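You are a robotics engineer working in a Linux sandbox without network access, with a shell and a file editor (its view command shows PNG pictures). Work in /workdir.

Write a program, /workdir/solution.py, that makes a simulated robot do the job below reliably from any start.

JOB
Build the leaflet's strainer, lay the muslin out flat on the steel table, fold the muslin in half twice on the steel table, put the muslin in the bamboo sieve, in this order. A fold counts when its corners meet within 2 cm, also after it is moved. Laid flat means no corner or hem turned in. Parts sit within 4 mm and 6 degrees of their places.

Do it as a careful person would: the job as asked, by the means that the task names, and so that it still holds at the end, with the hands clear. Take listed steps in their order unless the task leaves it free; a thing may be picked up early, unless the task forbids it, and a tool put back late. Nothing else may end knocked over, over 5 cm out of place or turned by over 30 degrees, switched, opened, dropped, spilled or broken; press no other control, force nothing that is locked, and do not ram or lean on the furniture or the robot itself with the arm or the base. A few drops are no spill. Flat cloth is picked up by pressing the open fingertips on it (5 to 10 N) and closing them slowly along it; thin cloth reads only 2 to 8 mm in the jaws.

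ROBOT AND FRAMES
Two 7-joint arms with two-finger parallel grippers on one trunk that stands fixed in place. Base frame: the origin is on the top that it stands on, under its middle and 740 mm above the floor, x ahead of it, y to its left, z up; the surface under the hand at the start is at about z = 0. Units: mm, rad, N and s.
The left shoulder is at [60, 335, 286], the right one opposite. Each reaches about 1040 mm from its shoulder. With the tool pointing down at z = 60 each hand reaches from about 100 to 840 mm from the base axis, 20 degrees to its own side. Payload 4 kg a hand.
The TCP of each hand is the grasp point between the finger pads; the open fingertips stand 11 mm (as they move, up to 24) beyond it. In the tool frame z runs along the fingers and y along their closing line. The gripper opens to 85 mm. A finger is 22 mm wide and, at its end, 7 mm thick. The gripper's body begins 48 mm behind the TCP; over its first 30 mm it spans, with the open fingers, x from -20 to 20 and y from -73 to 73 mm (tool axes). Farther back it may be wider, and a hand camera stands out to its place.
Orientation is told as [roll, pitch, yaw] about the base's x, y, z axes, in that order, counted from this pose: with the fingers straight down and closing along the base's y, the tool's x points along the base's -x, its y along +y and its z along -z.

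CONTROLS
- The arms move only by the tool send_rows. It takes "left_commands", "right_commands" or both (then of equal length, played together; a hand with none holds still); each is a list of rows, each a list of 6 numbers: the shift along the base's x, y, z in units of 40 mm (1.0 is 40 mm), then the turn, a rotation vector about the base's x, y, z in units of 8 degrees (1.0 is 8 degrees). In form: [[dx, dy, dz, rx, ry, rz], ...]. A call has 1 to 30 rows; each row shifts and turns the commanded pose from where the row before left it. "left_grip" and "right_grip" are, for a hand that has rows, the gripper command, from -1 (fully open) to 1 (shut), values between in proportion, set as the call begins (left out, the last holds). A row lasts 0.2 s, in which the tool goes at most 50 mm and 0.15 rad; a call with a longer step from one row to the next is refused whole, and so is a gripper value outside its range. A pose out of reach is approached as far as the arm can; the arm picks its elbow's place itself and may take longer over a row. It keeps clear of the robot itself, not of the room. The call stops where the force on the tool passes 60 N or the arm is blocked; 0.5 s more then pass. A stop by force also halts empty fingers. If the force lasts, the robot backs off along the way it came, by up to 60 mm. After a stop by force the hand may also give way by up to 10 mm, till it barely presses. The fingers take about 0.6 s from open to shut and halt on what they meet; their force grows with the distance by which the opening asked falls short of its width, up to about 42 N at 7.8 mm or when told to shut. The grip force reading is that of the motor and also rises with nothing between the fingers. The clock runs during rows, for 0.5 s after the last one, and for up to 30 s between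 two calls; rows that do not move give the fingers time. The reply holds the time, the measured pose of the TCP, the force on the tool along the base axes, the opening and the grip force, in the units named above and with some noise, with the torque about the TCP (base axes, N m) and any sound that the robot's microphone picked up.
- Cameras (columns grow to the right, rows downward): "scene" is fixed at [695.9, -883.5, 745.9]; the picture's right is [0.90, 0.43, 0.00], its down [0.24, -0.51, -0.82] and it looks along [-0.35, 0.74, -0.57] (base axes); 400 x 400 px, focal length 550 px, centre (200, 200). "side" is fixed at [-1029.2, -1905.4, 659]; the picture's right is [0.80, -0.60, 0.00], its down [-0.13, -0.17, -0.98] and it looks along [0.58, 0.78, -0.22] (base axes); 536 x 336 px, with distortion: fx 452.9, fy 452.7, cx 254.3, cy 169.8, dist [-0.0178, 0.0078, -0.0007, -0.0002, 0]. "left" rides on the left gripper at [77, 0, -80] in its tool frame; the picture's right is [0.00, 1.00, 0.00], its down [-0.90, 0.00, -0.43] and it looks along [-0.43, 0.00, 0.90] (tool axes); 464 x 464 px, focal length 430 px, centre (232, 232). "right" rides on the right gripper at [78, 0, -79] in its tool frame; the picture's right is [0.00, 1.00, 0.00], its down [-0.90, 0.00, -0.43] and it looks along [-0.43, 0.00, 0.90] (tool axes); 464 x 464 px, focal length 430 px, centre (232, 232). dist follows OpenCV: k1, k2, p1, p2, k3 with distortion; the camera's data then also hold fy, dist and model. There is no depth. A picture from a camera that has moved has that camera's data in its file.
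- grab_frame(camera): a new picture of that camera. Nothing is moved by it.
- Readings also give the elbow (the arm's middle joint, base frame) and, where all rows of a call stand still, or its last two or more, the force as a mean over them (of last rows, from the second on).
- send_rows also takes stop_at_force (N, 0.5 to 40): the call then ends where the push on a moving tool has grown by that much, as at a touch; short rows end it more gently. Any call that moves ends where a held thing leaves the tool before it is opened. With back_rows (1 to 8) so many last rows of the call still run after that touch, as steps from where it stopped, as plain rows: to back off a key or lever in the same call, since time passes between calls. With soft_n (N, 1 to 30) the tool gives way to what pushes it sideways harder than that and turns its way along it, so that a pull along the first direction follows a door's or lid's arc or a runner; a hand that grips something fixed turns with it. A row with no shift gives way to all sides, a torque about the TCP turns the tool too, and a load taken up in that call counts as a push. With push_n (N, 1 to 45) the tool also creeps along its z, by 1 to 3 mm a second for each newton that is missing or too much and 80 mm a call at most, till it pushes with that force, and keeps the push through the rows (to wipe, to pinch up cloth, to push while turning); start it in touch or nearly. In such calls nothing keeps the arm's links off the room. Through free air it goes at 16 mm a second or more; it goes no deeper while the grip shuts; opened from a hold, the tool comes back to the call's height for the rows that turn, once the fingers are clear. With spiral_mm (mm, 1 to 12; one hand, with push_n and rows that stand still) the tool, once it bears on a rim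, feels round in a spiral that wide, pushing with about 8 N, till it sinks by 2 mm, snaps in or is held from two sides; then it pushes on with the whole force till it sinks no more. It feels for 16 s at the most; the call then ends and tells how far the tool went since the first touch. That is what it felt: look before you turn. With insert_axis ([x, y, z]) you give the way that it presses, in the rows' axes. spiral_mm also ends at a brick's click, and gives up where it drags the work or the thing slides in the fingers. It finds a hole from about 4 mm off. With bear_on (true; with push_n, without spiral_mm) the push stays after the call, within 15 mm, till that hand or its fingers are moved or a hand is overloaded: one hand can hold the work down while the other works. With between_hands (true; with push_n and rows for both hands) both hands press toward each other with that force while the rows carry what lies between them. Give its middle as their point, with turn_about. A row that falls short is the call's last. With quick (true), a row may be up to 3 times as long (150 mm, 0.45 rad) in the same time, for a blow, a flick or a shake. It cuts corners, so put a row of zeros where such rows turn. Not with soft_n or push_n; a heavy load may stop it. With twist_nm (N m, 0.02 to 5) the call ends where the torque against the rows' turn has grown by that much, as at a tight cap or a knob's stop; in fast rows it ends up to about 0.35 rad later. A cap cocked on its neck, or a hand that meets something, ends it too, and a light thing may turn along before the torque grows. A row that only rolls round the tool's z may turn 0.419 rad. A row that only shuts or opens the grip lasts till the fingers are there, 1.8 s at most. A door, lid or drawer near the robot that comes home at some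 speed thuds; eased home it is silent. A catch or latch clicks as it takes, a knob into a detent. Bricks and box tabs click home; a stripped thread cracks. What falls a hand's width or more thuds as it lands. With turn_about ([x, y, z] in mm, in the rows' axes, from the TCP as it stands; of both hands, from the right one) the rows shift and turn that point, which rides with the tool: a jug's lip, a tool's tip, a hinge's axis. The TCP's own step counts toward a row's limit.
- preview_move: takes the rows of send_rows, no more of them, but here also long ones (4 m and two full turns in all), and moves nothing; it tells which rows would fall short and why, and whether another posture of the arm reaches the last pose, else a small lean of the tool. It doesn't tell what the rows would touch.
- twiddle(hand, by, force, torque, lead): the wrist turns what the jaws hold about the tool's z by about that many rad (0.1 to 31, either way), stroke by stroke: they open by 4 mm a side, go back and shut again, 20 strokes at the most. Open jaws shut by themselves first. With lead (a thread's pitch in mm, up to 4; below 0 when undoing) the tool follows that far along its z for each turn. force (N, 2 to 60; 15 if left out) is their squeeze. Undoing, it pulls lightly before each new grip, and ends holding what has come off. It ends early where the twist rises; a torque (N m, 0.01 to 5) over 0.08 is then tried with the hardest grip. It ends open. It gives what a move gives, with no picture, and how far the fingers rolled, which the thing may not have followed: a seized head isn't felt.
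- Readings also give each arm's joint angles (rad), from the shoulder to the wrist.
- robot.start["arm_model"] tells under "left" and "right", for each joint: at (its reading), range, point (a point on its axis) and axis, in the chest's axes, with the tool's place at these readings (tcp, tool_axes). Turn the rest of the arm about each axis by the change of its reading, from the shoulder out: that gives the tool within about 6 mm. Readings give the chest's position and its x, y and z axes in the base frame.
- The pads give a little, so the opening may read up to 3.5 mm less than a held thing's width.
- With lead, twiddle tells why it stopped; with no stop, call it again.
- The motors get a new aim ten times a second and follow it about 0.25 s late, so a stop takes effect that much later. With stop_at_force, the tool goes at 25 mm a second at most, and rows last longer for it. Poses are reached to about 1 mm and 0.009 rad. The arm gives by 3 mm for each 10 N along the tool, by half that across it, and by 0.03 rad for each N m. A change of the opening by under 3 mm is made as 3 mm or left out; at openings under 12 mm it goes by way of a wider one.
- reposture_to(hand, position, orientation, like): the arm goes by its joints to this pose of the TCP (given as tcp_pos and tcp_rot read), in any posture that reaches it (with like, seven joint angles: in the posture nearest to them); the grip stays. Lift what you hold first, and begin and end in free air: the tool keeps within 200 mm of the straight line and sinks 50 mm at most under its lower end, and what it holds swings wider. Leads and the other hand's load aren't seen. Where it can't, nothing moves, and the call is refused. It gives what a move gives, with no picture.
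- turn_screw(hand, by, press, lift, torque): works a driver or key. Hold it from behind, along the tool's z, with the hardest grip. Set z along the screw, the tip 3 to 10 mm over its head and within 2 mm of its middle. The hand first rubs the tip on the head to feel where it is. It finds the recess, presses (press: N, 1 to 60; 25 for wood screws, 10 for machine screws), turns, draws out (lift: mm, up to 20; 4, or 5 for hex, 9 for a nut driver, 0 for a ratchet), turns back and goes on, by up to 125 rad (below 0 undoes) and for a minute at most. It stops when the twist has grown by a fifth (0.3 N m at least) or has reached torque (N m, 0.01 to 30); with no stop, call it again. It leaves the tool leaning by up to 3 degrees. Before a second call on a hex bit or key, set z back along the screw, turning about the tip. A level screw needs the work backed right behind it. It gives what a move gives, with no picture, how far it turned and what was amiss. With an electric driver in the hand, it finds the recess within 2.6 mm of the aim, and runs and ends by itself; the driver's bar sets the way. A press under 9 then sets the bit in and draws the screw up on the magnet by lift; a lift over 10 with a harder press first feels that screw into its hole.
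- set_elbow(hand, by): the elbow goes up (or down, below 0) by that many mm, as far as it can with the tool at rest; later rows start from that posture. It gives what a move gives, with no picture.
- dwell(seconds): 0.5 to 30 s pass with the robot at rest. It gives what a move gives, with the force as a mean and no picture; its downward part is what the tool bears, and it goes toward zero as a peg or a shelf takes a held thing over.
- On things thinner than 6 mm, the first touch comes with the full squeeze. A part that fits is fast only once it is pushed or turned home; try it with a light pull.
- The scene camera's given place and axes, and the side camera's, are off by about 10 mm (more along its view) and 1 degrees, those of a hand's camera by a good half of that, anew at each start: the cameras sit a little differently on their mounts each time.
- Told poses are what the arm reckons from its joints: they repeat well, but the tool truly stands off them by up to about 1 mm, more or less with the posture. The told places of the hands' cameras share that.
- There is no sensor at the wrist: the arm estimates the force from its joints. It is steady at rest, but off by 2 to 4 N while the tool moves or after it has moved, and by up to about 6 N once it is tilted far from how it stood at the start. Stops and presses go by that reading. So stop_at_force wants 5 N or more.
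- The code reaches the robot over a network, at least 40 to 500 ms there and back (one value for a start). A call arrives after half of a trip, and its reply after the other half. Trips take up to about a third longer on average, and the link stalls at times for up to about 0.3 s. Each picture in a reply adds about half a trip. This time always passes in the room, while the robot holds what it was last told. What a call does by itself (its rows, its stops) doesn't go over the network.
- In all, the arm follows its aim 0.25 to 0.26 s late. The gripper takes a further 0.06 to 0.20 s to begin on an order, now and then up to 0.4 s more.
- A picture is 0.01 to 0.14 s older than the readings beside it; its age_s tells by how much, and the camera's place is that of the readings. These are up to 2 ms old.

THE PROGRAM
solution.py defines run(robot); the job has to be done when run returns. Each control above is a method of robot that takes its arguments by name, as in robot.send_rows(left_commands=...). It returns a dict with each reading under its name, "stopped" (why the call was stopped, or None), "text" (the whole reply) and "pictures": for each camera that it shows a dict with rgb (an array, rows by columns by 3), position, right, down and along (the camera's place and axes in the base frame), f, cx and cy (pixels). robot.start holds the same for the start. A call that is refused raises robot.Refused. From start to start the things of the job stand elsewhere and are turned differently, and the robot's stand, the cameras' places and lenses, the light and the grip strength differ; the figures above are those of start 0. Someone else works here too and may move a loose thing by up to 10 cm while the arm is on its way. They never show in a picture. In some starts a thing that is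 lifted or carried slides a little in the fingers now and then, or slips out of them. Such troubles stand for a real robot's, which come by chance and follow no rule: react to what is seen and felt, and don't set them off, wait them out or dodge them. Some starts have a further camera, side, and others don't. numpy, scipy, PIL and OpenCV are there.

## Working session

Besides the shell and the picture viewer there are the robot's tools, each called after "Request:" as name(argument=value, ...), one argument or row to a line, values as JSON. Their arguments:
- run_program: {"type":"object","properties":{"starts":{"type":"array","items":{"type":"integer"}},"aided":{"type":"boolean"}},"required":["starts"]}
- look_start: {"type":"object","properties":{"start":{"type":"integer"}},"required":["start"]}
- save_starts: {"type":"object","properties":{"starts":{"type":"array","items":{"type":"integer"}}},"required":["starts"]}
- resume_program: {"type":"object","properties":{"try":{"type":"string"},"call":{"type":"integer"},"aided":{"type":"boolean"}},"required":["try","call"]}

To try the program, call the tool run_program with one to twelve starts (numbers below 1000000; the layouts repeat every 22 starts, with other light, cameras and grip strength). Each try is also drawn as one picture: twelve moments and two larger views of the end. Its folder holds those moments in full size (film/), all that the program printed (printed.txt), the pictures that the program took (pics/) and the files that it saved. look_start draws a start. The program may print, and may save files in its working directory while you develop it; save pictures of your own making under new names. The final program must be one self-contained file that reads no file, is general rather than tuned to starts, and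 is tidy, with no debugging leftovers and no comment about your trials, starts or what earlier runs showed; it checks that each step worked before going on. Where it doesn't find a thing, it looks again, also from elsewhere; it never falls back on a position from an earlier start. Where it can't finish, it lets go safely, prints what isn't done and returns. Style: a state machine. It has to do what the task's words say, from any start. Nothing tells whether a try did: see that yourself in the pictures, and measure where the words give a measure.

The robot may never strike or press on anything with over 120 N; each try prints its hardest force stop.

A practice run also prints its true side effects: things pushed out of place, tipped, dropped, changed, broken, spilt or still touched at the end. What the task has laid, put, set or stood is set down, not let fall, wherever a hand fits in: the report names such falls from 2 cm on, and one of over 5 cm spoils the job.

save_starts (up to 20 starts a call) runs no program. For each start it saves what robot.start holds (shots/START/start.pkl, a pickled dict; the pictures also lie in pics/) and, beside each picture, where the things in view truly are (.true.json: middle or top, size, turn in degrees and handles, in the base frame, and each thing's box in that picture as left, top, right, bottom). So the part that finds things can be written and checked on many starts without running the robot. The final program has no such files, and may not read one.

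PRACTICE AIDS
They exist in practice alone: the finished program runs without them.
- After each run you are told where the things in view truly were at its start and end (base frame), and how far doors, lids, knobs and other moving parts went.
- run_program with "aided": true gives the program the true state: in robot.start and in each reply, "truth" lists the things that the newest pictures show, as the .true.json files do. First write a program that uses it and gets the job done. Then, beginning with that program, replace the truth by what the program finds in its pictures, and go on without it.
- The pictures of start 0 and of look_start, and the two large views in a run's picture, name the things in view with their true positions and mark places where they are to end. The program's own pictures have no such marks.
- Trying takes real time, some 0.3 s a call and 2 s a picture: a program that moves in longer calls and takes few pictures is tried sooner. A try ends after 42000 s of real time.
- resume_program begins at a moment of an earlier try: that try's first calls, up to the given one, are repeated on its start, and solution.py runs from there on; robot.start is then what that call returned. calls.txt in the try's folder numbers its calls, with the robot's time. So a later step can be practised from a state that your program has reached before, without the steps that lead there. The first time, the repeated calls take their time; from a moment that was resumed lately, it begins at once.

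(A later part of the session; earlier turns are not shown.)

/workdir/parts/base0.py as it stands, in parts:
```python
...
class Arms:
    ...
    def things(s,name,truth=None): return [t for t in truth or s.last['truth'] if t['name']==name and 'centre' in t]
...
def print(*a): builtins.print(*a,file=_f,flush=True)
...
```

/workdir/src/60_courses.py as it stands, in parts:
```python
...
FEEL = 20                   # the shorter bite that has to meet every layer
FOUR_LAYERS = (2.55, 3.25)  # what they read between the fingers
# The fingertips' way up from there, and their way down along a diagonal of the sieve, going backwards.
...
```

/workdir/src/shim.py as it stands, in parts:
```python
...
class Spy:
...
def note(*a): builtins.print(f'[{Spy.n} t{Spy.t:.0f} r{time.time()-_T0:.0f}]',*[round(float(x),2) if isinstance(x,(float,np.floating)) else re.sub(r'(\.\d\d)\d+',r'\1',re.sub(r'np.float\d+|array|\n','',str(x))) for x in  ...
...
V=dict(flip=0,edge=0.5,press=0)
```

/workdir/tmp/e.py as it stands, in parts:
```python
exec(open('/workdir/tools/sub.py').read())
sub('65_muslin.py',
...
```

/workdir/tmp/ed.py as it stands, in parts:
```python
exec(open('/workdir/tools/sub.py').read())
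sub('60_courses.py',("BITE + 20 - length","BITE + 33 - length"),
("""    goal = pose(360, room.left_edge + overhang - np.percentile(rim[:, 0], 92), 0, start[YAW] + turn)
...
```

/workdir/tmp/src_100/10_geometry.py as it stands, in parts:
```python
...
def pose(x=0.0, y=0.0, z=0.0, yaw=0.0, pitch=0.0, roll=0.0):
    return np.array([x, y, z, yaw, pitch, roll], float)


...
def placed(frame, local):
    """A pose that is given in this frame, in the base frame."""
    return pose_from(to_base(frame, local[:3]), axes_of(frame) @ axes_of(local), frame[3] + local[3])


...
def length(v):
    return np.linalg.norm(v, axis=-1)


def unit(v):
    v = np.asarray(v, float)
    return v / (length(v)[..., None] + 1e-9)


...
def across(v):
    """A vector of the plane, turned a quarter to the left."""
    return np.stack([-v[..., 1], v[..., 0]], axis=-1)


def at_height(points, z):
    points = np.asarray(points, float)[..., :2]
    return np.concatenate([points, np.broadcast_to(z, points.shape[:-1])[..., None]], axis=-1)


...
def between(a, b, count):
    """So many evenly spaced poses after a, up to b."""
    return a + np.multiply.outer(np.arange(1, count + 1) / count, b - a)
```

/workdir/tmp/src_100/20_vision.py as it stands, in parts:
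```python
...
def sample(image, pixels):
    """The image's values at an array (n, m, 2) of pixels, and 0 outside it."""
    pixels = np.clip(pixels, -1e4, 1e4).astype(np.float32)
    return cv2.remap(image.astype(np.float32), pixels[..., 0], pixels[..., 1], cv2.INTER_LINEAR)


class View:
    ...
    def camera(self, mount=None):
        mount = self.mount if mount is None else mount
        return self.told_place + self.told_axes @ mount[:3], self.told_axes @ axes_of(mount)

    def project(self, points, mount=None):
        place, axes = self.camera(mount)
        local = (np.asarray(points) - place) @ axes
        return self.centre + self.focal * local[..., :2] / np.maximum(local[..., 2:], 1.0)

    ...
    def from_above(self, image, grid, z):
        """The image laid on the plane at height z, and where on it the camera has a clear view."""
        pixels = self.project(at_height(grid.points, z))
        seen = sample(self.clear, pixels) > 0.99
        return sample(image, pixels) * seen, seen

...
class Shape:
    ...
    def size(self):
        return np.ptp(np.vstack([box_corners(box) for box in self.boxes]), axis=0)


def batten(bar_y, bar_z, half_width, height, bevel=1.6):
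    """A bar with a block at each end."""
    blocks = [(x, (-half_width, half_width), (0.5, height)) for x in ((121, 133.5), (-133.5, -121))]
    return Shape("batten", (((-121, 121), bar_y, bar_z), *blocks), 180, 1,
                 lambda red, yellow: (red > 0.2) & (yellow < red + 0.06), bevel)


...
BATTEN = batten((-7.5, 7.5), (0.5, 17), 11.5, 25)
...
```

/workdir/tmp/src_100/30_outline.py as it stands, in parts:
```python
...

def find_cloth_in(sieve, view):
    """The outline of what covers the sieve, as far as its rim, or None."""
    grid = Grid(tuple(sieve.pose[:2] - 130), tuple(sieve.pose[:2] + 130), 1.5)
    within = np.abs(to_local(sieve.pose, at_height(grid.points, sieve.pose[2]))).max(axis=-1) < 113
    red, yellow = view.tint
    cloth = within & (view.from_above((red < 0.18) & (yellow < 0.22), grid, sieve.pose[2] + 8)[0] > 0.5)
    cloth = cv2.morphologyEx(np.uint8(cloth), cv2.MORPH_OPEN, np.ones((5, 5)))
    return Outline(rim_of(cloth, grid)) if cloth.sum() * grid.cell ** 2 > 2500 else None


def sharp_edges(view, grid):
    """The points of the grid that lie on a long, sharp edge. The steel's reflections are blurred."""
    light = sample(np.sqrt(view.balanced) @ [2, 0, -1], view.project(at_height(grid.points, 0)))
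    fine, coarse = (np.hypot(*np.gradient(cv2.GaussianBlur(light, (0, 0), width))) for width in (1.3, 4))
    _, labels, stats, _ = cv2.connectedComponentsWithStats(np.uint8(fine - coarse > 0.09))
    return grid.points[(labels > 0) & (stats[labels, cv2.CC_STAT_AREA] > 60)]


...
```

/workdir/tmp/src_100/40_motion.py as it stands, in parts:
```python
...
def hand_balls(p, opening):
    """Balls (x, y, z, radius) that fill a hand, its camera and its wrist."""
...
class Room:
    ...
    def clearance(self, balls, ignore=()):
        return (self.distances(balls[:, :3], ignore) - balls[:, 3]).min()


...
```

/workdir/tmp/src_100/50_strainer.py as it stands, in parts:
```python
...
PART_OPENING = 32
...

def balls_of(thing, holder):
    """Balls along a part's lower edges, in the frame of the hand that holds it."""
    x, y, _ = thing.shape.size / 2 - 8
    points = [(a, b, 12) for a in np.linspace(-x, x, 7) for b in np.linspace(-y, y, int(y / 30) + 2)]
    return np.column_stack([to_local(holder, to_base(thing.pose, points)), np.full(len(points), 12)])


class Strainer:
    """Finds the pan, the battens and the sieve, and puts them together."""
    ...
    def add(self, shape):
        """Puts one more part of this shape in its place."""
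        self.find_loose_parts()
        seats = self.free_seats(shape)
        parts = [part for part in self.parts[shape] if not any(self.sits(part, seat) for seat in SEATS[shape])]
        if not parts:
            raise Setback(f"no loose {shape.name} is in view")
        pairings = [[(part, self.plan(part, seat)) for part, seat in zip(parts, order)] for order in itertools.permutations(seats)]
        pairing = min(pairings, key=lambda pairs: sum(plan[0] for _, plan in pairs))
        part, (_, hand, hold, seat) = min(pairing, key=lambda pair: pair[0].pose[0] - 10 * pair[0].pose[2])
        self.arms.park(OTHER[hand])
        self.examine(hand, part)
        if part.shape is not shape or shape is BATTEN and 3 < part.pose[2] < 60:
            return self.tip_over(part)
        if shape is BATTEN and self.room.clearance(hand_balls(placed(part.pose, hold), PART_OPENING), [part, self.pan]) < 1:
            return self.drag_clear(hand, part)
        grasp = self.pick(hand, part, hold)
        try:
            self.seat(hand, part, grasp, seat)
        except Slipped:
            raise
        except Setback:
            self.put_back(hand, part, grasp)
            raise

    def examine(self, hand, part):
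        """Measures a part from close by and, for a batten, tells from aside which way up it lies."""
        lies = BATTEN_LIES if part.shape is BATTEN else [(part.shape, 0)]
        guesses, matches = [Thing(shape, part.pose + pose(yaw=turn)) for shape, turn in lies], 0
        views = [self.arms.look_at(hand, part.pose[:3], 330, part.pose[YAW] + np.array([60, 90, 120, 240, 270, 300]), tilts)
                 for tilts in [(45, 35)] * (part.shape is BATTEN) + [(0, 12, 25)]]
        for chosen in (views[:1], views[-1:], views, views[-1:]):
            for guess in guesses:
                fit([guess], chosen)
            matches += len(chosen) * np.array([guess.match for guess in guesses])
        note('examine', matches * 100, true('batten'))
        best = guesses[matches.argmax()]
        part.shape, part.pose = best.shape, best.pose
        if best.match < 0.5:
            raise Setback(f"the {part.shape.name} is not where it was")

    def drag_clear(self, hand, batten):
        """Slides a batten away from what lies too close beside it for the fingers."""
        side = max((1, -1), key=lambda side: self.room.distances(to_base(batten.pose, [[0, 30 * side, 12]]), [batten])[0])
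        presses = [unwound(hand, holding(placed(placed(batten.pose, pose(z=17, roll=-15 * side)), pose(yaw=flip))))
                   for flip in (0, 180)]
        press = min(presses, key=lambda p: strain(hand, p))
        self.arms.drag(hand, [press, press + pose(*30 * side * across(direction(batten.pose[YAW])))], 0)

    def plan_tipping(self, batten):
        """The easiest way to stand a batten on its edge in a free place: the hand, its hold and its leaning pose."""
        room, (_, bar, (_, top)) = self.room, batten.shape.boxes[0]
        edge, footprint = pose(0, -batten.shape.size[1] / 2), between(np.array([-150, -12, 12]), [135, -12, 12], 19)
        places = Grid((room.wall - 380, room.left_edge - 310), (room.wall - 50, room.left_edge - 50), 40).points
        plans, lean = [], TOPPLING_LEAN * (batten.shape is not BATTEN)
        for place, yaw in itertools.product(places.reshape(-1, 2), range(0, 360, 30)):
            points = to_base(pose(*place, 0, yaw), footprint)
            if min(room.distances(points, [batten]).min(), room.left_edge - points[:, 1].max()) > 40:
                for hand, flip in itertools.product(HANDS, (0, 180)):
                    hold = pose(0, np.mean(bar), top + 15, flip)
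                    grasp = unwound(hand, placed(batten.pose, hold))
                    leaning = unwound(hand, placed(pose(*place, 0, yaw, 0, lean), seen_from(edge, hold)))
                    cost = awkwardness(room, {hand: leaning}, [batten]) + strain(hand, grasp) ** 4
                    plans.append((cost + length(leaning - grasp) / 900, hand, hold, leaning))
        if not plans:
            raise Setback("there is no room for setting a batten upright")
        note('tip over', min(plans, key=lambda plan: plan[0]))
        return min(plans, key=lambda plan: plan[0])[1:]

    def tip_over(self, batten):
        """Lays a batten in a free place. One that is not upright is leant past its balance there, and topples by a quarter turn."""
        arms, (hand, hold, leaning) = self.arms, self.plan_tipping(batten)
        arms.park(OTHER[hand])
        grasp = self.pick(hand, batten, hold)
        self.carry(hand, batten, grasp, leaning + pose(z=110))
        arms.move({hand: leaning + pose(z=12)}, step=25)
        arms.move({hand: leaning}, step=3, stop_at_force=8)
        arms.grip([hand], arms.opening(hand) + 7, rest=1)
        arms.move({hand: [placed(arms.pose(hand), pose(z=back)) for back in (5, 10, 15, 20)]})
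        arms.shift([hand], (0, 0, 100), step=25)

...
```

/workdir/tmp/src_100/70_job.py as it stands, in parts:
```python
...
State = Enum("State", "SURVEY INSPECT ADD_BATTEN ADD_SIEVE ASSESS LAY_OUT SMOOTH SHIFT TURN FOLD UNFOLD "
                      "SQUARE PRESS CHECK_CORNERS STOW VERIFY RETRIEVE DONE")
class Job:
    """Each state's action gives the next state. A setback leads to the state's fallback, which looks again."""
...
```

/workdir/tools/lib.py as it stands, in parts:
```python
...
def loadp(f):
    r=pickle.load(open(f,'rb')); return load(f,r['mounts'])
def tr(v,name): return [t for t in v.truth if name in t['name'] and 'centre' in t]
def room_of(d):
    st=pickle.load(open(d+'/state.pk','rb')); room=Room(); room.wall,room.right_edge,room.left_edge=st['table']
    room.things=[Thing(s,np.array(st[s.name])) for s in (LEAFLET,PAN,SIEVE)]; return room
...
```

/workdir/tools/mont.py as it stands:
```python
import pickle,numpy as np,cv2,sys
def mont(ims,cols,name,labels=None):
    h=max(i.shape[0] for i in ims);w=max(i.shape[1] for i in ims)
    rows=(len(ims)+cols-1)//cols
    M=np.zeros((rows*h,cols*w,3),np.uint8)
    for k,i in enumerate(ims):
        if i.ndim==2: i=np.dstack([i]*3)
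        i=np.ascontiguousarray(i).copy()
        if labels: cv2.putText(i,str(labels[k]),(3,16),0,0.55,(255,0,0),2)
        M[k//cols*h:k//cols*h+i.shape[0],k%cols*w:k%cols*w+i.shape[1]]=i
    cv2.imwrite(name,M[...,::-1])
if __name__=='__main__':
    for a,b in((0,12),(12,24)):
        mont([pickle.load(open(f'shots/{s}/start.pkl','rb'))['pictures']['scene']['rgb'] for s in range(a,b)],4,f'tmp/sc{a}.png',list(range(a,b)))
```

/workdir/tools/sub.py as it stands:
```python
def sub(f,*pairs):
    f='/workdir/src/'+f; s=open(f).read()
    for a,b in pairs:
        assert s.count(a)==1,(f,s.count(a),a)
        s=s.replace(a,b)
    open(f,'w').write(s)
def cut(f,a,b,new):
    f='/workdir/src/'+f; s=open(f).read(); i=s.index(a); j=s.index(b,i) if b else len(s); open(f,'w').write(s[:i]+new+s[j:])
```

```bash
cd /workdir; sed -n 1,60p runs/102_start281/log.txt | cut -c1-260 | grep -v panfit | sed -n 4,36p; sed -n 113,235p src/20_vision.py
```

```text
[16 t36 r36]    ! reposture_to []
[18 t36 r56] STATE INSPECT
[20 t53 r68]    ! reposture_to []
[22 t66 r79]    ! reposture_to []
[25 t70 r84] pan [ 340.2 -319.8   -0.     0.3    0.     0. ] [] [([340.0, -320.0, 38.0], 0.0, 0)] [([459.0, 315.0, 13.0], -89.0, 0), ([530.0, 196.0, 13.0], 91.0, 0), ([251.0, 209.0, 21.0], -94.0, 0)]
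[25 t70 r84] STATE ADD_BATTEN
[36 t89 r110] examine [445.5 354.  258.1 239.5 243.9] [([459.0, 315.0, 13.0], -89.0, 0), ([530.0, 196.0, 13.0], 91.0, 0)]
[38 t94 r114] close up 0.77 0.85
[42 t102 r121]    ! send_rows ['stopped in row 5 (left hand): the held thing left the tool; the commanded pose is now the measured one']
[42 t102 r121] SETBACK stopped in row 5 (left hand): the held thing left the tool; the commanded pose is now the measured one
[44 t106 r126] STATE INSPECT
[48 t113 r136] pan [ 340.  -319.7    0.     0.3    0.     0. ] [] [([340.0, -320.0, 38.0], 0.0, 0)] [([383.0, 314.0, 12.0], -90.0, 90), ([530.0, 196.0, 13.0], 91.0, 0), ([251.0, 209.0, 21.0], -94.0, 0)]
[48 t113 r136] STATE ADD_BATTEN
[59 t132 r159] examine [312.3 353.5 406.2 440.7 252.1] [([383.0, 314.0, 12.0], -90.0, 90), ([530.0, 196.0, 13.0], 91.0, 0)]
[59 t132 r159] tip over ((1.69), 'left', ([ 0., -4., 34.,  0.,  0.,  0.]), ([388. , 396.6,  29.7, 180. ,   0. ,  46. ]))
[61 t139 r165] close up 0.75 0.99
[63 t142 r167] SETBACK the fingers met something above the batten
[65 t148 r172] STATE INSPECT
[69 t155 r178] pan [ 340.4 -319.7   -0.     0.3    0.     0. ] [] [([340.0, -320.0, 38.0], 0.0, 0)] [([383.0, 314.0, 12.0], -90.0, 90), ([530.0, 196.0, 13.0], 91.0, 0), ([251.0, 209.0, 21.0], -94.0, 0)]
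[69 t155 r178] STATE ADD_BATTEN
[80 t174 r197] examine [318.  358.6 397.1 435.6 248.6] [([383.0, 314.0, 12.0], -90.0, 90), ([530.0, 196.0, 13.0], 91.0, 0)]
[80 t174 r198] tip over ((1.69), 'left', ([ 0., -4., 34.,  0.,  0.,  0.]), ([388. , 396.6,  29.7, 180. ,   0. ,  46. ]))
[82 t181 r203] close up 0.76 0.99
[84 t184 r205] SETBACK the fingers met something above the batten
[86 t190 r210] STATE INSPECT
[90 t197 r217] pan [ 340.1 -319.5    0.     0.3    0.     0. ] [] [([340.0, -320.0, 38.0], 0.0, 0)] [([383.0, 314.0, 12.0], -90.0, 90), ([530.0, 196.0, 13.0], 91.0, 0), ([251.0, 209.0, 21.0], -94.0, 0)]
[90 t197 r217] STATE ADD_BATTEN
[101 t219 r237]    ! reposture_to []
[102 t219 r239] examine [310.5 348.6 395.9 432.2 258.8] [([383.0, 314.0, 12.0], -90.0, 90), ([530.0, 196.0, 13.0], 91.0, 0)]
[102 t219 r239] tip over ((1.69), 'left', ([ 0., -4., 34.,  0.,  0.,  0.]), ([388. , 396.6,  29.7, 180. ,   0. ,  46. ]))
[104 t225 r244] close up 0.76 0.99
[106 t228 r247] SETBACK the fingers met something above the batten
[108 t234 r252] STATE INSPECT
# ---------------------------------------------------------------- rigid parts

@dataclass(frozen=True)
class Shape:
    name: str
    boxes: tuple               # each as its spans along x, y and z
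    period: float              # the turn after which it looks the same
    warm: int = 1              # 1 where it is redder than the steel, -1 where it is bluer
    coloured: Callable = None  # tells from a pixel's tint whether it may be of this part
    bevel: float = 0.0

    @cached_property
    def size(self):
        return np.ptp(np.vstack([box_corners(box) for box in self.boxes]), axis=0)


def batten(bar_y, bar_z, half_width, height, bevel=1.6):
    """A bar with a block at each end."""
    blocks = [(x, (-half_width, half_width), (0.5, height)) for x in ((121, 133.5), (-133.5, -121))]
    return Shape("batten", (((-121, 121), bar_y, bar_z), *blocks), 180, 1,
                 lambda red, yellow: (red > 0.2) & (yellow < red + 0.06), bevel)


PAN = Shape("pan", (((-120, 120), (-95, 95), (0, 75)),), 180, -1,
            lambda red, yellow: red + yellow < -0.35)
SIEVE = Shape("sieve", (((-108, 108), (-108, 108), (0, 42)),), 90, 1,
              lambda red, yellow: (red > 0.08) & (red < 0.4) & (yellow > 0.27) & (yellow > red))
BATTEN = batten((-7.5, 7.5), (0.5, 17), 11.5, 25)
BATTEN_ON_ITS_SIDE = batten((-12.5, 4.5), (4, 19), 12.5, 23)  # with its underside towards -y
BATTEN_OVERTURNED = batten((-7.5, 7.5), (8, 25), 11.5, 25)
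BATTEN_ASLANT = batten((-10, 10), (2, 22), 14, 26, 9)          # half rolled over in a notch
LEAFLET = Shape("leaflet", (((0, 8), (-210, 210), (0, 297)), ((0, 165), (-160, 160), (90, 200))), 360)
LEAFLET_LEAN, LEAFLET_DEPTH = 26, 200

ON_A_TOP = pose(300, 300, 0.01, 60, 0.01, 0.01)     # how far a fit may change each part of a pose
ANYHOW = pose(30, 30, 10, 15, 5, 0.01)
LEANING = pose(60, 60, 30, 30, 20, 0.01)
MOUNT_PLAY = pose(6, 6, 8, 0.7, 0.7, 0.7)
AIM_PLAY = pose(0.01, 0.01, 0.01, 0.01, 0.2, 0.2)


@dataclass(eq=False)
class Thing:
    shape: Shape
    pose: np.ndarray
    play: np.ndarray = field(default_factory=ON_A_TOP.copy)
    seen: float = 0.0   # how much of its outline was in view: 1 is once round
    match: float = 0.0  # the share of that which lay on an edge in the picture

    @property
    def found(self):
        return self.seen > 0.45 and self.match > 0.52

    def solids(self, margin=0.0):
        return [to_base(self.pose, box_corners(np.array(box) + [-margin, margin])) for box in self.shape.boxes]


def outline_points(thing, view):
    """Points of the thing's silhouette in its own frame, and their outward normals in the picture."""
    cuts = np.multiply.outer(1 - np.eye(3), [1, -1]) * thing.shape.bevel
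    corners = [np.unique(np.vstack([box_corners(box + cut) for cut in cuts]), axis=0) for box in thing.shape.boxes]
    pixels = [view.project(to_base(thing.pose, c)).astype(np.float32) for c in corners]
    hulls = [cv2.convexHull(p, returnPoints=False)[:, 0] for p in pixels]
    points, normals = [], []
    for k, hull in enumerate(hulls):
        others = [pixels[j][hulls[j]] for j in range(len(hulls)) if j != k]
        for a, b in zip(hull, np.roll(hull, -1)):
            edge = corners[k][b] - corners[k][a]
            count = int(min(length(edge) / 3, length(pixels[k][b] - pixels[k][a]) / 2.5))
            along = corners[k][a] + np.outer((np.arange(count) + 1) / (count + 1), edge)
            normal = -across(unit(pixels[k][b] - pixels[k][a]))
            for point, pixel in zip(along, view.project(to_base(thing.pose, along))):
                if all(cv2.pointPolygonTest(other, tuple(pixel), True) < -2 for other in others):
                    points.append(point)
                    normals.append(normal)
    return np.reshape(points, (-1, 3)), np.reshape(normals, (-1, 2))


def find_edges(thing, view, reach):
    """Pairs the silhouette's points with the colour edges found within `reach` pixels of them."""
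    points, normals = outline_points(thing, view)
    if not len(points):
        return points, normals, normals, 0.0, 0.0
    steps = np.arange(-reach - 1, reach + 1.01, 0.25)
    places = to_base(thing.pose, points)
    pixels = view.project(places)
    strides = normals * np.maximum(1, 330 / length(places - view.told_place))[:, None]
    lines = pixels[:, None] + steps[:, None] * strides[:, None]
    visible = sample(view.clear, lines).min(axis=1) > 0.99
    profile = sample(view.warmth, lines) * thing.shape.warm
    drop = profile[:, :-8] - profile[:, 8:]
    peak = (drop * (1 - 0.4 * np.abs(steps[4:-4]) / reach)).argmax(axis=1)
    height = drop[np.arange(len(drop)), peak]
    near = np.abs(np.arange(drop.shape[1]) - peak[:, None]) <= 8
    weights = np.maximum(drop - 0.5 * height[:, None], 0) * near + 1e-12
    offsets = weights @ steps[4:-4] / weights.sum(axis=1)
    good = visible & (height > 0.014)
    found = pixels + offsets[:, None] * strides
    return points[good], normals[good], found[good], visible.mean(), (good & (np.abs(offsets) < 1.6)).mean()


def fit(things, views, reaches=(14, 7, 4, 3), mount_play=None):
    """Moves the things, and the cameras' mounts if they have play, till the outlines fit the pictures."""
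    mounts = {id(view.mount): view.mount for view in views if mount_play is not None}
    unknowns = [thing.pose for thing in things] + list(mounts.values())
    first = np.array(unknowns)
    play = np.array([thing.play for thing in things] + [mount_play for _ in mounts])

    def misfit(change, edges, reach):
        values = first + change.reshape(-1, 6) * play
        mount_of = dict(zip(mounts, values[len(things):]))
        errors = np.concatenate([
            ((view.project(to_base(values[k], points), mount_of.get(id(view.mount))) - found) * normals).sum(axis=1)
            for k, view, (points, normals, found, _, _) in edges])
        return np.concatenate([errors / (1 + (4 * errors / reach) ** 2) ** 0.35, 2 * change])

    for reach in reaches:
        edges = [(k, view, find_edges(thing, view, reach)) for k, thing in enumerate(things) for view in views]
        change = least_squares(misfit, ((unknowns - first) / play).ravel(), args=(edges, reach),
                               x_scale="jac", max_nfev=12).x
        for unknown, value in zip(unknowns, first + change.reshape(-1, 6) * play):
            unknown[:] = value
    for thing in things:
```

```bash
cd /workdir; grep -A200 BUILT runs/102_start284/log.txt | grep -vE "\] off|STATE ASSESS" | cut -c1-230 | head -70
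```

```text
[136 t301 r330] BUILT
[139 t308 r336] LOOK 2 0.23 [175.3 149.4 180.9 116.6] [ 5.5 19.6 48.7 11.9] [294.8 -59.3] [([[404, -29, 12], [305, 64, 10], [294, -114, 29], [329, -192, 1]], 52.0, 0.24, [90, 136, 140, 179, 180, 257])]
[139 t308 r336] STATE LAY_OUT
[139 t308 r336] PAIR [(1.52), (2.43), (2.97)]
[139 t308 r341] GRASP 45 False quick 135 [250 140]
[143 t327 r432] pinched [2.0, 3.6] [([0.7, 0. ]), ([ 1.6, -2.2])]
[146 t336 r486] stretch 287 249.17 [1.3, 2.0]
[152 t354 r536]    ! reposture_to []
[154 t354 r538] LOOK 2 0.78 [315.5 260.  258.5 331. ] [58.2 27.5 19.5 20.9] [208.  125.9] [([[240, 327, 11], [298, 99, 1], [119, -66, 2], [87, 143, 13]], 36.0, 0.78, [212, 216, 235, 239, 243, 411])]
[154 t354 r538] STATE LAY_OUT
[154 t354 r538] PAIR [(1.7), (2.09), (2.16)]
[154 t354 r544] GRASP 45 False quick 270 [240 -30]
[158 t373 r573] pinched [2.0, 0.0] [([-0.2, -1.7]), ([1. , 1.6])]
[163 t380 r604] SETBACK the muslin is not between the fingers
[168 t389 r612] LOOK 2 0.77 [313.  266.9 294.3 271. ] [26.5 32.4 24.6  6.2] [226.4 112.7] [([[265, 311, 10], [331, 61, 1], [151, -82, 1], [74, 130, 34]], 38.0, 0.78, [228, 230, 259, 264, 268, 409])]
[168 t389 r612] STATE LAY_OUT
[168 t389 r612] PAIR [(0.85), (1.45), (2.95)]
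[168 t389 r613] GRASP 0 False quick 135 [250 140]
[172 t405 r670] pinched [4.0, 1.7] [([-1.4, -0.4]), ([-0.7, -0.9])]
[175 t413 r727] stretch 259 227.29 [1.7, 2.3]
[181 t429 r785]    ! reposture_to []
[183 t429 r787] LOOK 2 0.79 [307.1 272.9 251.9 321.1] [32.2 16.8  9.2 58.8] [219.9 147.6] [([[238, 352, 17], [370, 93, 3], [160, 38, 1], [47, 141, 15]], 24.0, 0.8, [154, 217, 285, 291, 324, 327])]
[183 t429 r787] STATE LAY_OUT
[183 t429 r787] PAIR [(2.75), (2.98), (3.07)]
[183 t429 r789] GRASP 0 False quick 270 [240 -30]
[188 t448 r821] pinched [2.0, 2.0] [([0. , 2.1]), ([0.2, 0. ])]
[191 t454 r864] stretch 259 237.35 [2.0, 2.0]
[198 t471 r916] LOOK 2 0.87 [320.3 319.8 306.6 248.2] [ 9.4 38.1 10.7 13.3] [238.5 -52.1] [([[359, 111, 16], [366, -169, 3], [119, -142, 1], [64, 63, 1]], 18.0, 0.87, [212, 248, 280, 299, 349, 381])]
[198 t471 r916] STATE SMOOTH
[198 t471 r916] PASS 0
[203 t495 r989] stroke None right [ 107.9 -113.4   26.9  175.4  -18.     6. ] [ 0.2 -0.3  3.1  0.2  0.1 -0. ] [-0.9  0.3 -0.5] [-0.1  1.5 12. ]
[209 t519 r1059] stroke None right [356.6 -89.2  25.  368.6  -6.    0. ] [ 1.5 -0.   2.1 -0.1  0.2  0.2] [-1.  -0.5 -0.6] [-1.4  1.5 11.2]
[215 t540 r1117] stroke None right [ 295.4 -160.4   24.7  259.6    0.    -6. ] [ 1.1  0.5  2.  -0.2  0.1 -0. ] [-1.3  0.1  0.7] [ 0.4  1.4 11.4]
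[220 t563 r1160] stroke None left [ 96.4   6.6  27.5 169.4 -24.   24. ] [ 0.2 -0.4  2.6 -0.3  0.1 -0.2] [-0.5  2.5  1.6] [ 1.3  0.  11.9]
[225 t585 r1214] stroke None left [139.2  61.4  24.   98.5   0.    0. ] [ 0.4  0.3  3.7  0.1 -0.   0. ] [-1.   0.7  1. ] [-0.1 -0.7 11.2]
[227 t589 r1220]    ! send_rows ['left hand out of reach, approached as far as the arm can: row 6 (row 6: the arm would meet the other arm; short by 21.0 mm and 0.01 rad)']
[227 t589 r1220] SETBACK the left hand fell short of its place
[230 t599 r1228]    ! reposture_to []
[230 t599 r1228] STATE VERIFY
[232 t602 r1231] END None [([[357, 110, 15], [366, -165, 1], [123, -141, 1], [60, 51, 1]], 18.0, 0.88, [202, 244, 276, 303, 343, 375])]
```

```bash
cd /workdir; python3 - <<'E'
exec(open('/workdir/tools/sub.py').read())
sub('50_strainer.py',("""        if part.shape is not shape or shape is BATTEN and 3 < part.pose[2] < 60:
            return self.tip_over(part)
        if shape is BATTEN and self.room.clearance(hand_balls(placed(part.pose, hold), PART_OPENING), [part, self.pan]) < 1:
            return self.drag_clear(hand, part)
""","""        leans = 3 < part.pose[2] < 60
        askew = shape is BATTEN and (leans or part.shape is not BATTEN)
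        if askew:
            hold = max((top_of(part) + pose(x, 0, 15) for x in (0, 25, -25, 50, -50)), key=lambda p: min(5, self.room_at(part, p)))
        if shape is BATTEN and not leans and self.room_at(part, hold) < 1:
            return self.drag_clear(hand, part)
        if askew:
            return self.tip_over(part, hold)
"""),("""    def examine(self, hand, part):""","""    def room_at(self, part, hold):
        return self.room.clearance(hand_balls(placed(part.pose, hold), PART_OPENING), [part, self.pan])

    def examine(self, hand, part):"""),
("""def balls_of(thing, holder):""","""def top_of(batten):
    \"\"\"The middle of the face of its bar that lies uppermost, in its own frame.\"\"\"
    _, bar, (_, top) = batten.shape.boxes[0]
    return pose(0, np.mean(bar), top)


def balls_of(thing, holder):"""),
("placed(batten.pose, pose(z=17, roll=-15 * side))","placed(batten.pose, top_of(batten) + pose(roll=-15 * side))"),
("""    def plan_tipping(self, batten):""","""    def plan_tipping(self, batten, grip):"""),
("""        room, (_, bar, (_, top)) = self.room, batten.shape.boxes[0]
        edge, footprint = pose(0, -batten.shape.size[1] / 2), between(np.array([-150, -12, 12]), [135, -12, 12], 19)
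""","""        room, edge = self.room, pose(0, -batten.shape.size[1] / 2)
        footprint = between(np.array([-150, -12, 12]), [135, -12, 12], 19)
"""),
("hold = pose(0, np.mean(bar), top + 15, flip)","hold = grip + pose(yaw=flip)"),
("def tip_over(self, batten):","def tip_over(self, batten, grip):"),("self.plan_tipping(batten)","self.plan_tipping(batten, grip)"))
sub('60_courses.py',("FOUR_LAYERS = (2.55, 3.25)  #","FOUR_LAYERS = (2.45, 3.25)  #"))
E
cat > tmp/r_s.py <<'E'
def run(robot):
  try:
    job=Job(Spy(robot))
    job.states[State.ASSESS]=(lambda:State.DONE,None,1); job.states[State.ADD_SIEVE]=(lambda:State.DONE,None,1)
    if V.get('force'):
        ra=Strainer.room_at; Strainer.room_at=lambda s,part,hold: ra(s,part,hold*[0,1,1,1,1,1])
    job.run()
  except Exception as e: note(traceback.format_exc()); print('EXC',e)
E
tools/mk.sh tmp/r_s.py; grep -n "" runs/102_start281/calls.txt | sed -n 42,48p | cut -c1-150
```

```text
42:42 102.0 s send_rows
43:43 103.6 s send_rows
44:44 106.4 s send_rows
45:45 109.5 s send_rows
46:46 109.8 s grab_frame
47:47 113.1 s send_rows
48:48 113.4 s grab_frame
```

Request:
resume_program(
  try="102_start281",
  call=44,
  aided=true,
)

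```text
start 281: the program ran to its end; ended at 369 s after 116 calls; force stops 0; side effects: none; picture: runs/103_start281/film.png
truly, at the start (base frame, mm): sieve batten middle [459.0, 315.0, 13.0], turned -89.0 degrees; sieve batten middle [530.0, 196.0, 13.0], turned 91.0 degrees; bamboo sieve middle [251.0, 209.0, 21.0], turned -94.0 degrees; muslin middle [312.0, -73.0, 16.0], its own corners [[433.0, -80.0, 6.0], [370.0, -15.0, 1.0], [218.0, -80.0, 1.0], [323.0, -198.0, 1.0]], 25% lying open; steel table top [320.0, -4.0, 0.0], turned 90.0 degrees; bamboo sieve top [251.0, 209.0, 4.0], turned 86.0 degrees; strainer leaflet middle [594.0, -169.0, 133.0], turned -86.0 degrees; blue syrup pan middle [340.0, -320.0, 38.0], turned 0.0 degrees; light switch rocker middle [734.0, 200.0, 453.0], turned to 7.0 degrees (shut -7.0, open 7.0)
truly, at the end (base frame, mm): sieve batten middle [342.0, -266.0, 79.0], turned -180.0 degrees; sieve batten middle [342.0, -375.0, 79.0], turned -180.0 degrees; bamboo sieve middle [251.0, 209.0, 21.0], turned -94.0 degrees; muslin middle [312.0, -73.0, 16.0], its own corners [[433.0, -80.0, 6.0], [370.0, -15.0, 1.0], [218.0, -80.0, 1.0], [323.0, -198.0, 1.0]], 25% lying open; steel table top [320.0, -4.0, 0.0], turned 90.0 degrees; bamboo sieve top [251.0, 209.0, 4.0], turned 86.0 degrees; blue syrup pan middle [340.0, -320.0, 38.0], turned 0.0 degrees; strainer leaflet middle [594.0, -169.0, 133.0], turned -86.0 degrees; light switch rocker middle [734.0, 200.0, 453.0], turned to 7.0 degrees (shut -7.0, open 7.0)
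truly, parts that move: light switch rocker turns from -7 (shut) to 7 (open) degrees: 7 at the start, 7 to 7 on the way, 7 at the end
Done.
```

```bash
cd /workdir; grep -E "examine|tip over|SETBACK" runs/103_start281/log.txt | cut -c1-200; cat tmp/cu.py | head -50; cat tools/lib.py; sed -n 1,105p src/20_vision.py
```

```text
[36 t188 r140] examine [310.8 342.6 397.  431.8 258.3] [([383.0, 314.0, 12.0], -90.0, 90), ([530.0, 196.0, 13.0], 91.0, 0)]
[36 t188 r140] tip over ((1.67), 'left', ([-25.,  -4.,  34.,   0.,   0.,   0.]), ([373. , 396.6,  29.7, 180. ,   0. ,  46. ]))
[65 t248 r192] examine [476.9 391.5 322.8 296.  206. ] [([348.0, 388.0, 13.0], 180.0, 0), ([530.0, 196.0, 13.0], 91.0, 0)]
[96 t317 r258] examine [479.5 386.7 228.1 239.4 210. ] [([342.0, -266.0, 79.0], -180.0, 0), ([530.0, 196.0, 13.0], 91.0, 0)]
exec(open('tools/lib.py').read())
import re,ast
def pairs(runs,tag):
    for d in sorted(sum([glob.glob('runs/'+a+'*') for a in runs],[])):
        ns=[int(m[1]) for l in open(d+'/log.txt') if (m:=re.match(r'\[(\d+) .*\] CU '+tag,l))]
        for k in range(0,len(ns)-1,2): yield d,[loadp(f'{d}/p{n:03d}.pkl') for n in ns[k:k+2]]
def heights(views,grid,zs):
    g=[np.log(cv2.GaussianBlur(v.rgb.mean(axis=2),(0,0),.7)+8) for v in views]; g=[x-cv2.GaussianBlur(x,(0,0),2.5) for x in g]
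    g=[x/np.sqrt(cv2.GaussianBlur(x*x,(0,0),3)+1e-6) for x in g]
    sc=[cv2.GaussianBlur(np.prod([v.from_above(x,grid,z)[0] for v,x in zip(views,g)],axis=0),(0,0),2/grid.cell) for z in zs]
    return zs[np.argmax(sc,0)],np.max(sc,0)
if __name__=='__main__':
    ims=[];names=[]
    for d,vs in pairs(sys.argv[2:],sys.argv[1]):
        T=np.array(tr(vs[0],'muslin')[0]['own_corners']); z0=87*(T[0,2]>60); c=T[:,:2].mean(0); G=Grid(tuple(c-[25,50]),tuple(c+[50,25]),.25) if z0 else Grid(tuple(c-38),tuple(c+37),.25)
        im=np.uint8(np.clip(sample(vs[0].rgb,vs[0].project(at_height(G.points,z0+7))),0,255))
        G2=Grid(G.low,G.high,.5); h,s=heights(vs,G2,z0+np.arange(-2,30,.5))
        hm=cv2.applyColorMap(np.uint8(np.clip((h-z0+2)*9,0,255)),cv2.COLORMAP_TURBO)[...,::-1].copy(); hm[s<.35]=0; hm=cv2.resize(hm,im.shape[1::-1],interpolation=0)
        for q in T:
            for x in (im,hm): p=tuple(G.pixel(q).astype(int).tolist()); cv2.circle(x,p,3,(255,0,0) if x is im else (255,255,255),-1); cv2.putText(x,str(int(q[2]-z0)),p,0,.45,(255,0,255))
        ims+=[im,hm]; names+=[d[-3:],'']
    mont(ims,6,'tmp/v.png',names)
import glob,pickle,sys,time
sys.path.insert(0,'/workdir/tools')
from mont import mont
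for f in sorted(glob.glob('/workdir/src/[1-8]*.py')): exec(compile(open(f).read(),f,'exec'))
np.set_printoptions(precision=1,suppress=True,linewidth=200)
def load(f,mounts):
    r=pickle.load(open(f,'rb')); h,p=list(r['pictures'].items())[0]; a=r['arms']
    v=View(p,h,mounts[h],r.get('casts',{}).get(h)); rr=np.degrees(a[h+'_tcp_rot']); q=pose(*a[h+'_tcp_pos'],*rr[::-1])
    for b in finger_boxes(a[h+'_gripper_width']): v.hide(to_base(q,box_corners(b)))
    v.truth=r.get('truth'); v.arms=a
    return v
def draw(v,things,sc=1):
    im=cv2.resize(v.rgb.astype(np.uint8),None,fx=sc,fy=sc,interpolation=cv2.INTER_CUBIC)
    m=cv2.resize(v.clear,im.shape[1::-1])==0; im[m]=im[m]//2+np.array([0,60,0],np.uint8)
    for t in things:
        P,_=outline_points(t,v)
        for p in v.project(to_base(t.pose,P)): cv2.circle(im,tuple(int(x) for x in np.clip((p+.5)*sc,-1e4,1e4)),0 if sc<1.5 else 1,(0,255,0),-1)
    return im
def loadp(f):
    r=pickle.load(open(f,'rb')); return load(f,r['mounts'])
def tr(v,name): return [t for t in v.truth if name in t['name'] and 'centre' in t]
def room_of(d):
    st=pickle.load(open(d+'/state.pk','rb')); room=Room(); room.wall,room.right_edge,room.left_edge=st['table']
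    room.things=[Thing(s,np.array(st[s.name])) for s in (LEAFLET,PAN,SIEVE)]; return room
def loadc(f,room):
    v=loadp(f); a=v.arms; o=OTHER[v.hand]; q=pose(*a[o+'_tcp_pos'],*np.degrees(a[o+'_tcp_rot'])[::-1])
    for *c,r in hand_balls(q,a[o+'_gripper_width']): v.hide(c+box_corners([(-r,r)]*3)@v.told_axes.T)
    return v
def ortho(views,o,c=None,half=260,cell=1.6):
    c=np.round(o.middle if c is None else c); G=Grid(tuple(c-half),tuple(c+half),cell)
    ms=[(sample(v.balanced,v.project(at_height(G.points,2))),v.from_above(v.warmth,G,2)[1]) for v in views]
    im=ms[0][0]*0.5
    for a,s in ms[::-1]: im[s]=a[s]
    im=np.clip(im,0,255).astype(np.uint8); P=lambda p:tuple(np.round(G.pixel(p)).astype(int).tolist())
    if o is not None and cell>1.3:
        for p in o.points[::2]: cv2.circle(im,P(p),0,(0,255,0),-1)
        for p in o.hidden: cv2.circle(im,P(p),1,(255,128,0),-1)
        for t in o.tips: cv2.line(im,P(t.place),P(t.place+t.outward*(170-t.angle)/3),(255,255,0),1)
    for t in tr(views[0],'muslin') if views[0].truth else []:
        for i,q in enumerate(t.get('own_corners',[])): cv2.circle(im,P(q),4,[(255,0,0),(0,200,0),(0,0,255),(255,0,255)][i],1)
    return im[::-1,::-1].copy()


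# ---------------------------------------------------------------- pictures

@dataclass(frozen=True)
class Grid:
    """A map of the table top: rows run along x, columns along y."""
    low: tuple
    high: tuple
    cell: float

    @cached_property
    def points(self):
        spans = [np.arange(a, b, self.cell) for a, b in zip(self.low, self.high)]
        return np.stack(np.meshgrid(*spans, indexing="ij"), axis=-1)

    def pixel(self, points):
        return ((np.asarray(points)[..., :2] - self.low) / self.cell)[..., ::-1]

    def place(self, pixels):
        return np.asarray(pixels)[..., ::-1] * self.cell + self.low


ROOM = Grid((-100, -620), (800, 700), 3.0)


def sample(image, pixels):
    """The image's values at an array (n, m, 2) of pixels, and 0 outside it."""
    pixels = np.clip(pixels, -1e4, 1e4).astype(np.float32)
    return cv2.remap(image.astype(np.float32), pixels[..., 0], pixels[..., 1], cv2.INTER_LINEAR)


class View:
    """A hand camera's picture, with that camera's mounting error and, once known, its colour cast."""

    def __init__(self, picture, hand, mount, cast=None):
        self.hand, self.mount, self.known_cast = hand, mount, cast
        self.rgb = np.asarray(picture["rgb"], np.float32)
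        self.told_place = np.array(picture["position"], float)
        self.told_axes = np.array([picture["right"], picture["down"], picture["along"]], float).T
        self.focal, self.centre = picture["f"], np.array([picture["cx"], picture["cy"]]) - 0.5
        self.clear = np.zeros(self.rgb.shape[:2], np.uint8)
        self.clear[2:-2, 2:-2] = 1

    def camera(self, mount=None):
        mount = self.mount if mount is None else mount
        return self.told_place + self.told_axes @ mount[:3], self.told_axes @ axes_of(mount)

    def project(self, points, mount=None):
        place, axes = self.camera(mount)
        local = (np.asarray(points) - place) @ axes
        return self.centre + self.focal * local[..., :2] / np.maximum(local[..., 2:], 1.0)

    def rays(self, pixels):
        return unit(at_height((np.asarray(pixels) - self.centre) / self.focal, 1.0) @ self.camera()[1].T)

    def hide(self, points):
        """Leaves out what a solid with these corners covers."""
        place, axes = self.camera()
        ahead = points[(points - place) @ axes[:, 2] > 15]
        if len(ahead) > 2:
            cv2.fillConvexPoly(self.clear, cv2.convexHull(self.project(ahead).astype(np.int32)), 0)

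    def without(self, things):
        """A copy of the view that leaves these things out."""
        view = copy.copy(self)
        view.clear = self.clear.copy()
        for thing in things:
            for solid in thing.solids():
                view.hide(solid)
        return view

    def from_above(self, image, grid, z):
        """The image laid on the plane at height z, and where on it the camera has a clear view."""
        pixels = self.project(at_height(grid.points, z))
        seen = sample(self.clear, pixels) > 0.99
        return sample(image, pixels) * seen, seen

    @cached_property
    def cast(self):
        """The steel's colour in this picture."""
        logs = np.log(cv2.GaussianBlur(self.rgb, (0, 0), 1.0) + 1)
        red, yellow = logs[..., 0] - logs[..., 1], logs[..., 1] - logs[..., 2]
        grey = (self.clear > 0) & (logs[..., 1] > 4) & (self.rgb.max(axis=2) < 245)
        counts, reds, yellows = np.histogram2d(red[grey], yellow[grey], 50, [(-0.2, 0.14), (-0.26, 0.14)])
        i, j = np.unravel_index(cv2.GaussianBlur(counts, (0, 0), 2).argmax(), counts.shape)
        return np.exp([reds[i:i + 2].mean(), 0, -yellows[j:j + 2].mean()])

    @cached_property
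    def balanced(self):
        """The picture, coloured so that the steel is grey."""
        return self.rgb / np.float32(self.cast if self.known_cast is None else self.known_cast)

    @cached_property
    def tint(self):
        """How much redder and how much yellower each pixel is than the steel."""
        r, g, b = cv2.split(np.log(cv2.GaussianBlur(self.balanced, (0, 0), 0.8) + 8))
        return r - g, g - b

    @cached_property
    def warmth(self):
        """Red against blue, little changed by shade."""
        r, _, b = cv2.split(cv2.GaussianBlur(self.balanced, (0, 0), 0.6))
        return (r - b) / (r + b + 250)
```

```bash
cd /workdir; cat > tmp/low.py <<'E'
exec(open('tools/lib.py').read())
ims=[];names=[]
for d in sorted(glob.glob('runs/102*')):
    ns=[int(m[1]) for l in open(d+'/log.txt') if (m:=re.match(r'\[(\d+) .*\] LOW ',l))]
    if not ns: continue
    T=np.array(tr(loadp(f'{d}/p{ns[0]:03d}.pkl'),'muslin')[0]['own_corners'])
    for n in ns:
        v=loadp(f'{d}/p{n:03d}.pkl'); P=v.project(T); c=P.mean(0).astype(int)
        im=cv2.resize(np.uint8(v.rgb[c[1]-35:c[1]+55,c[0]-55:c[0]+55]),None,fx=2.6,fy=2.6,interpolation=cv2.INTER_CUBIC)
        for p,q in zip(P,T):
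            p=tuple(((p-c+[55.5,35.5])*2.6).astype(int).tolist()); cv2.circle(im,p,2,(255,0,0),-1); cv2.putText(im,str(int(q[2]-87)),p,0,.35,(255,0,255))
        ims.append(im); names.append(d[-3:])
mont(ims,6,'tmp/v.png',names)
E
python3 tmp/low.py
```

```text
(no output)
```

View /workdir/tmp/v.png

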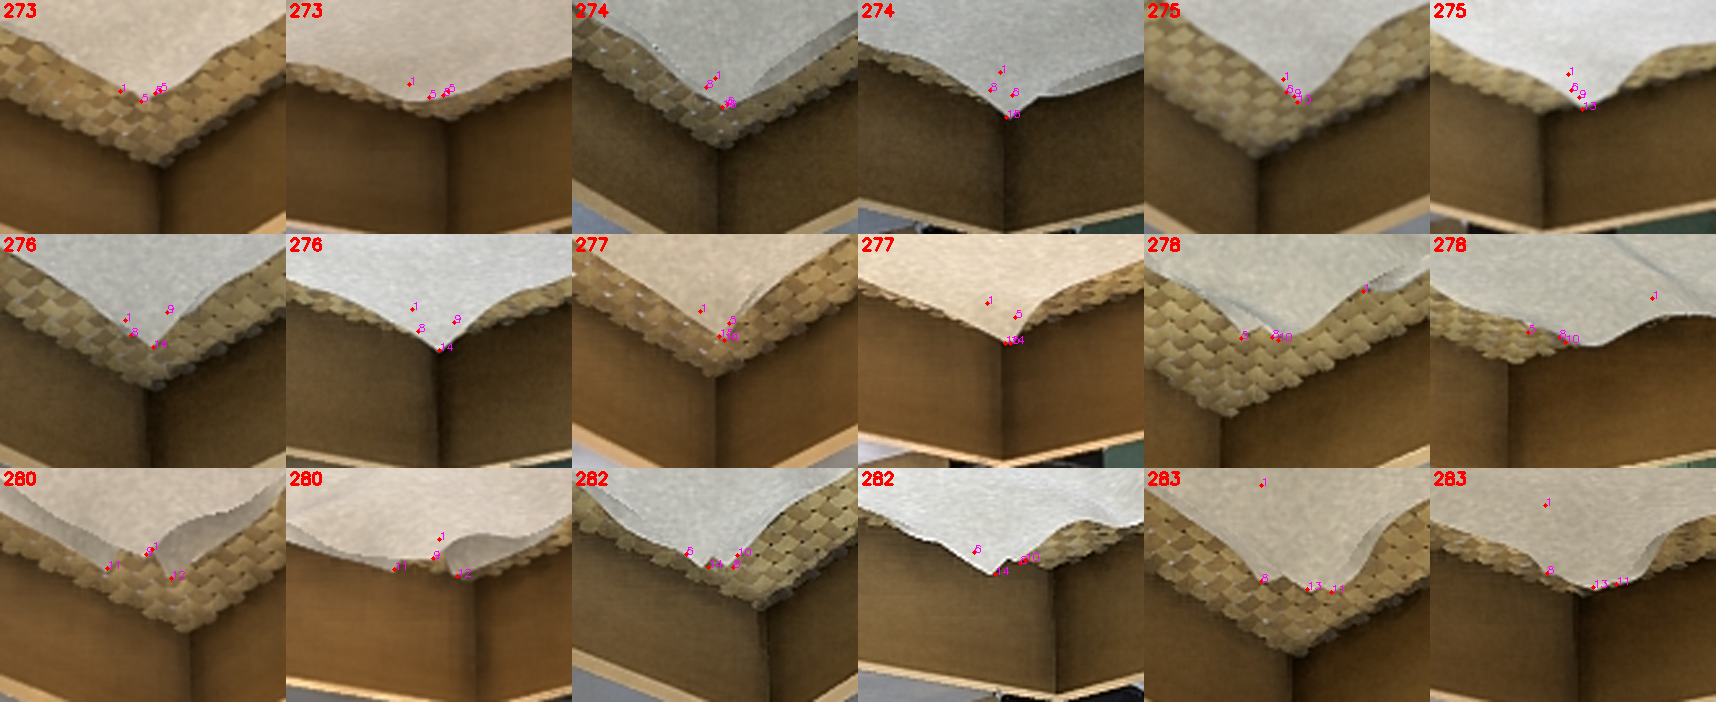

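```bash
cd /workdir; python3 - <<'E'
exec(open('/workdir/tools/sub.py').read())
sub('30_outline.py',("""def find_cloth_in(sieve, view):""","""def paler_than_bamboo(view):
    red, yellow = view.tint
    return (red < 0.18) & (yellow < 0.22)


def find_cloth_in(sieve, view):"""),("""    red, yellow = view.tint
    cloth = within & (view.from_above((red < 0.18) & (yellow < 0.22), grid,""","""    cloth = within & (view.from_above(paler_than_bamboo(view), grid,"""),
("""def sharp_edges(view, grid):""","""def tip_height(views, corner, outward):
    \"\"\"How high the cloth's tip stands over this place in the sieve, from where it seems to end in two low views.\"\"\"
    line = corner[:2] + np.arange(-30, 150, 0.5)[:, None] * outward
    strip = at_height(line[:, None] + np.arange(-15, 15, 0.5)[:, None] * across(outward), corner[2])
    ends, slants = [], []
    for view in views:
        covered = (sample(paler_than_bamboo(view), view.project(strip)) > 0.5).any(axis=1)
        end, eye = line[covered.argmin()], view.camera()[0]
        ends.append(end @ outward)
        slants.append((end - eye[:2]) @ outward / (eye[2] - corner[2]))
    return (ends[1] - ends[0]) / (slants[1] - slants[0])


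def sharp_edges(view, grid):"""))
E
cat > tmp/low2.py <<'E'
exec(open('tools/lib.py').read())
for d in sorted(glob.glob('runs/102*')):
    ns=[int(m[1]) for l in open(d+'/log.txt') if (m:=re.match(r'\[(\d+) .*\] (LOW|END|CU) ',l))]
    if len(ns)<3: continue
    vs=[loadp(f'{d}/p{n:03d}.pkl') for n in ns]; T=np.array(tr(vs[0],'muslin')[0]['own_corners'])
    sv=room_of(d).things[2]; o=find_cloth_in(sv,vs[0]); c=max(o.extremes,key=np.array([-1,1]).dot); u=unit(c-o.middle)
    e=o.extremes; ex=length(np.roll(e,-1,0)-e)-154; pr=ex+np.roll(ex,1); fan=(pr-np.roll(pr,2)/2).max(); bl=2*((c-o.points)@u).min()
    print(d[-3:],'est %.1f'%tip_height(vs[-2:],at_height(c,sv.pose[2]+4),u),T[:,2]-87,'ex %.0f fan %.0f bl %.0f'%(ex.max(),fan,bl),'t %.0f r %.0f'%(np.ptp(T[:,:2]@across(u)),np.ptp(T[:,:2]@u)),round(length(T[:,None]-T).max()))
E
python3 tmp/low2.py
```

```text
273 est 7.7 [6. 5. 5. 1.] ex 12 fan 15 bl 7 t 11 r 6 13
274 est 16.0 [ 6.  1. 16.  8.] ex 8 fan 11 bl 6 t 6 r 11 16
275 est 13.2 [ 1. 13.  9.  6.] ex 6 fan 11 bl 4 t 4 r 5 13
276 est 15.2 [ 8.  9. 14.  1.] ex 8 fan 13 bl 14 t 11 r 13 19
277 est 13.9 [ 5. 14. 15.  1.] ex 8 fan 10 bl 6 t 8 r 7 16
278 est 13.5 [ 8. 10.  5.  1.] ex 9 fan 14 bl 12 t 32 r 14 35
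280 est 10.5 [12. 11.  9.  1.] ex 9 fan 10 bl 14 t 17 r 8 17
282 est 13.7 [ 8.  6. 14. 10.] ex 10 fan 13 bl 15 t 14 r 8 15
283 est 14.4 [ 8. 11. 13.  1.] ex 10 fan 16 bl 16 t 18 r 30 36
```

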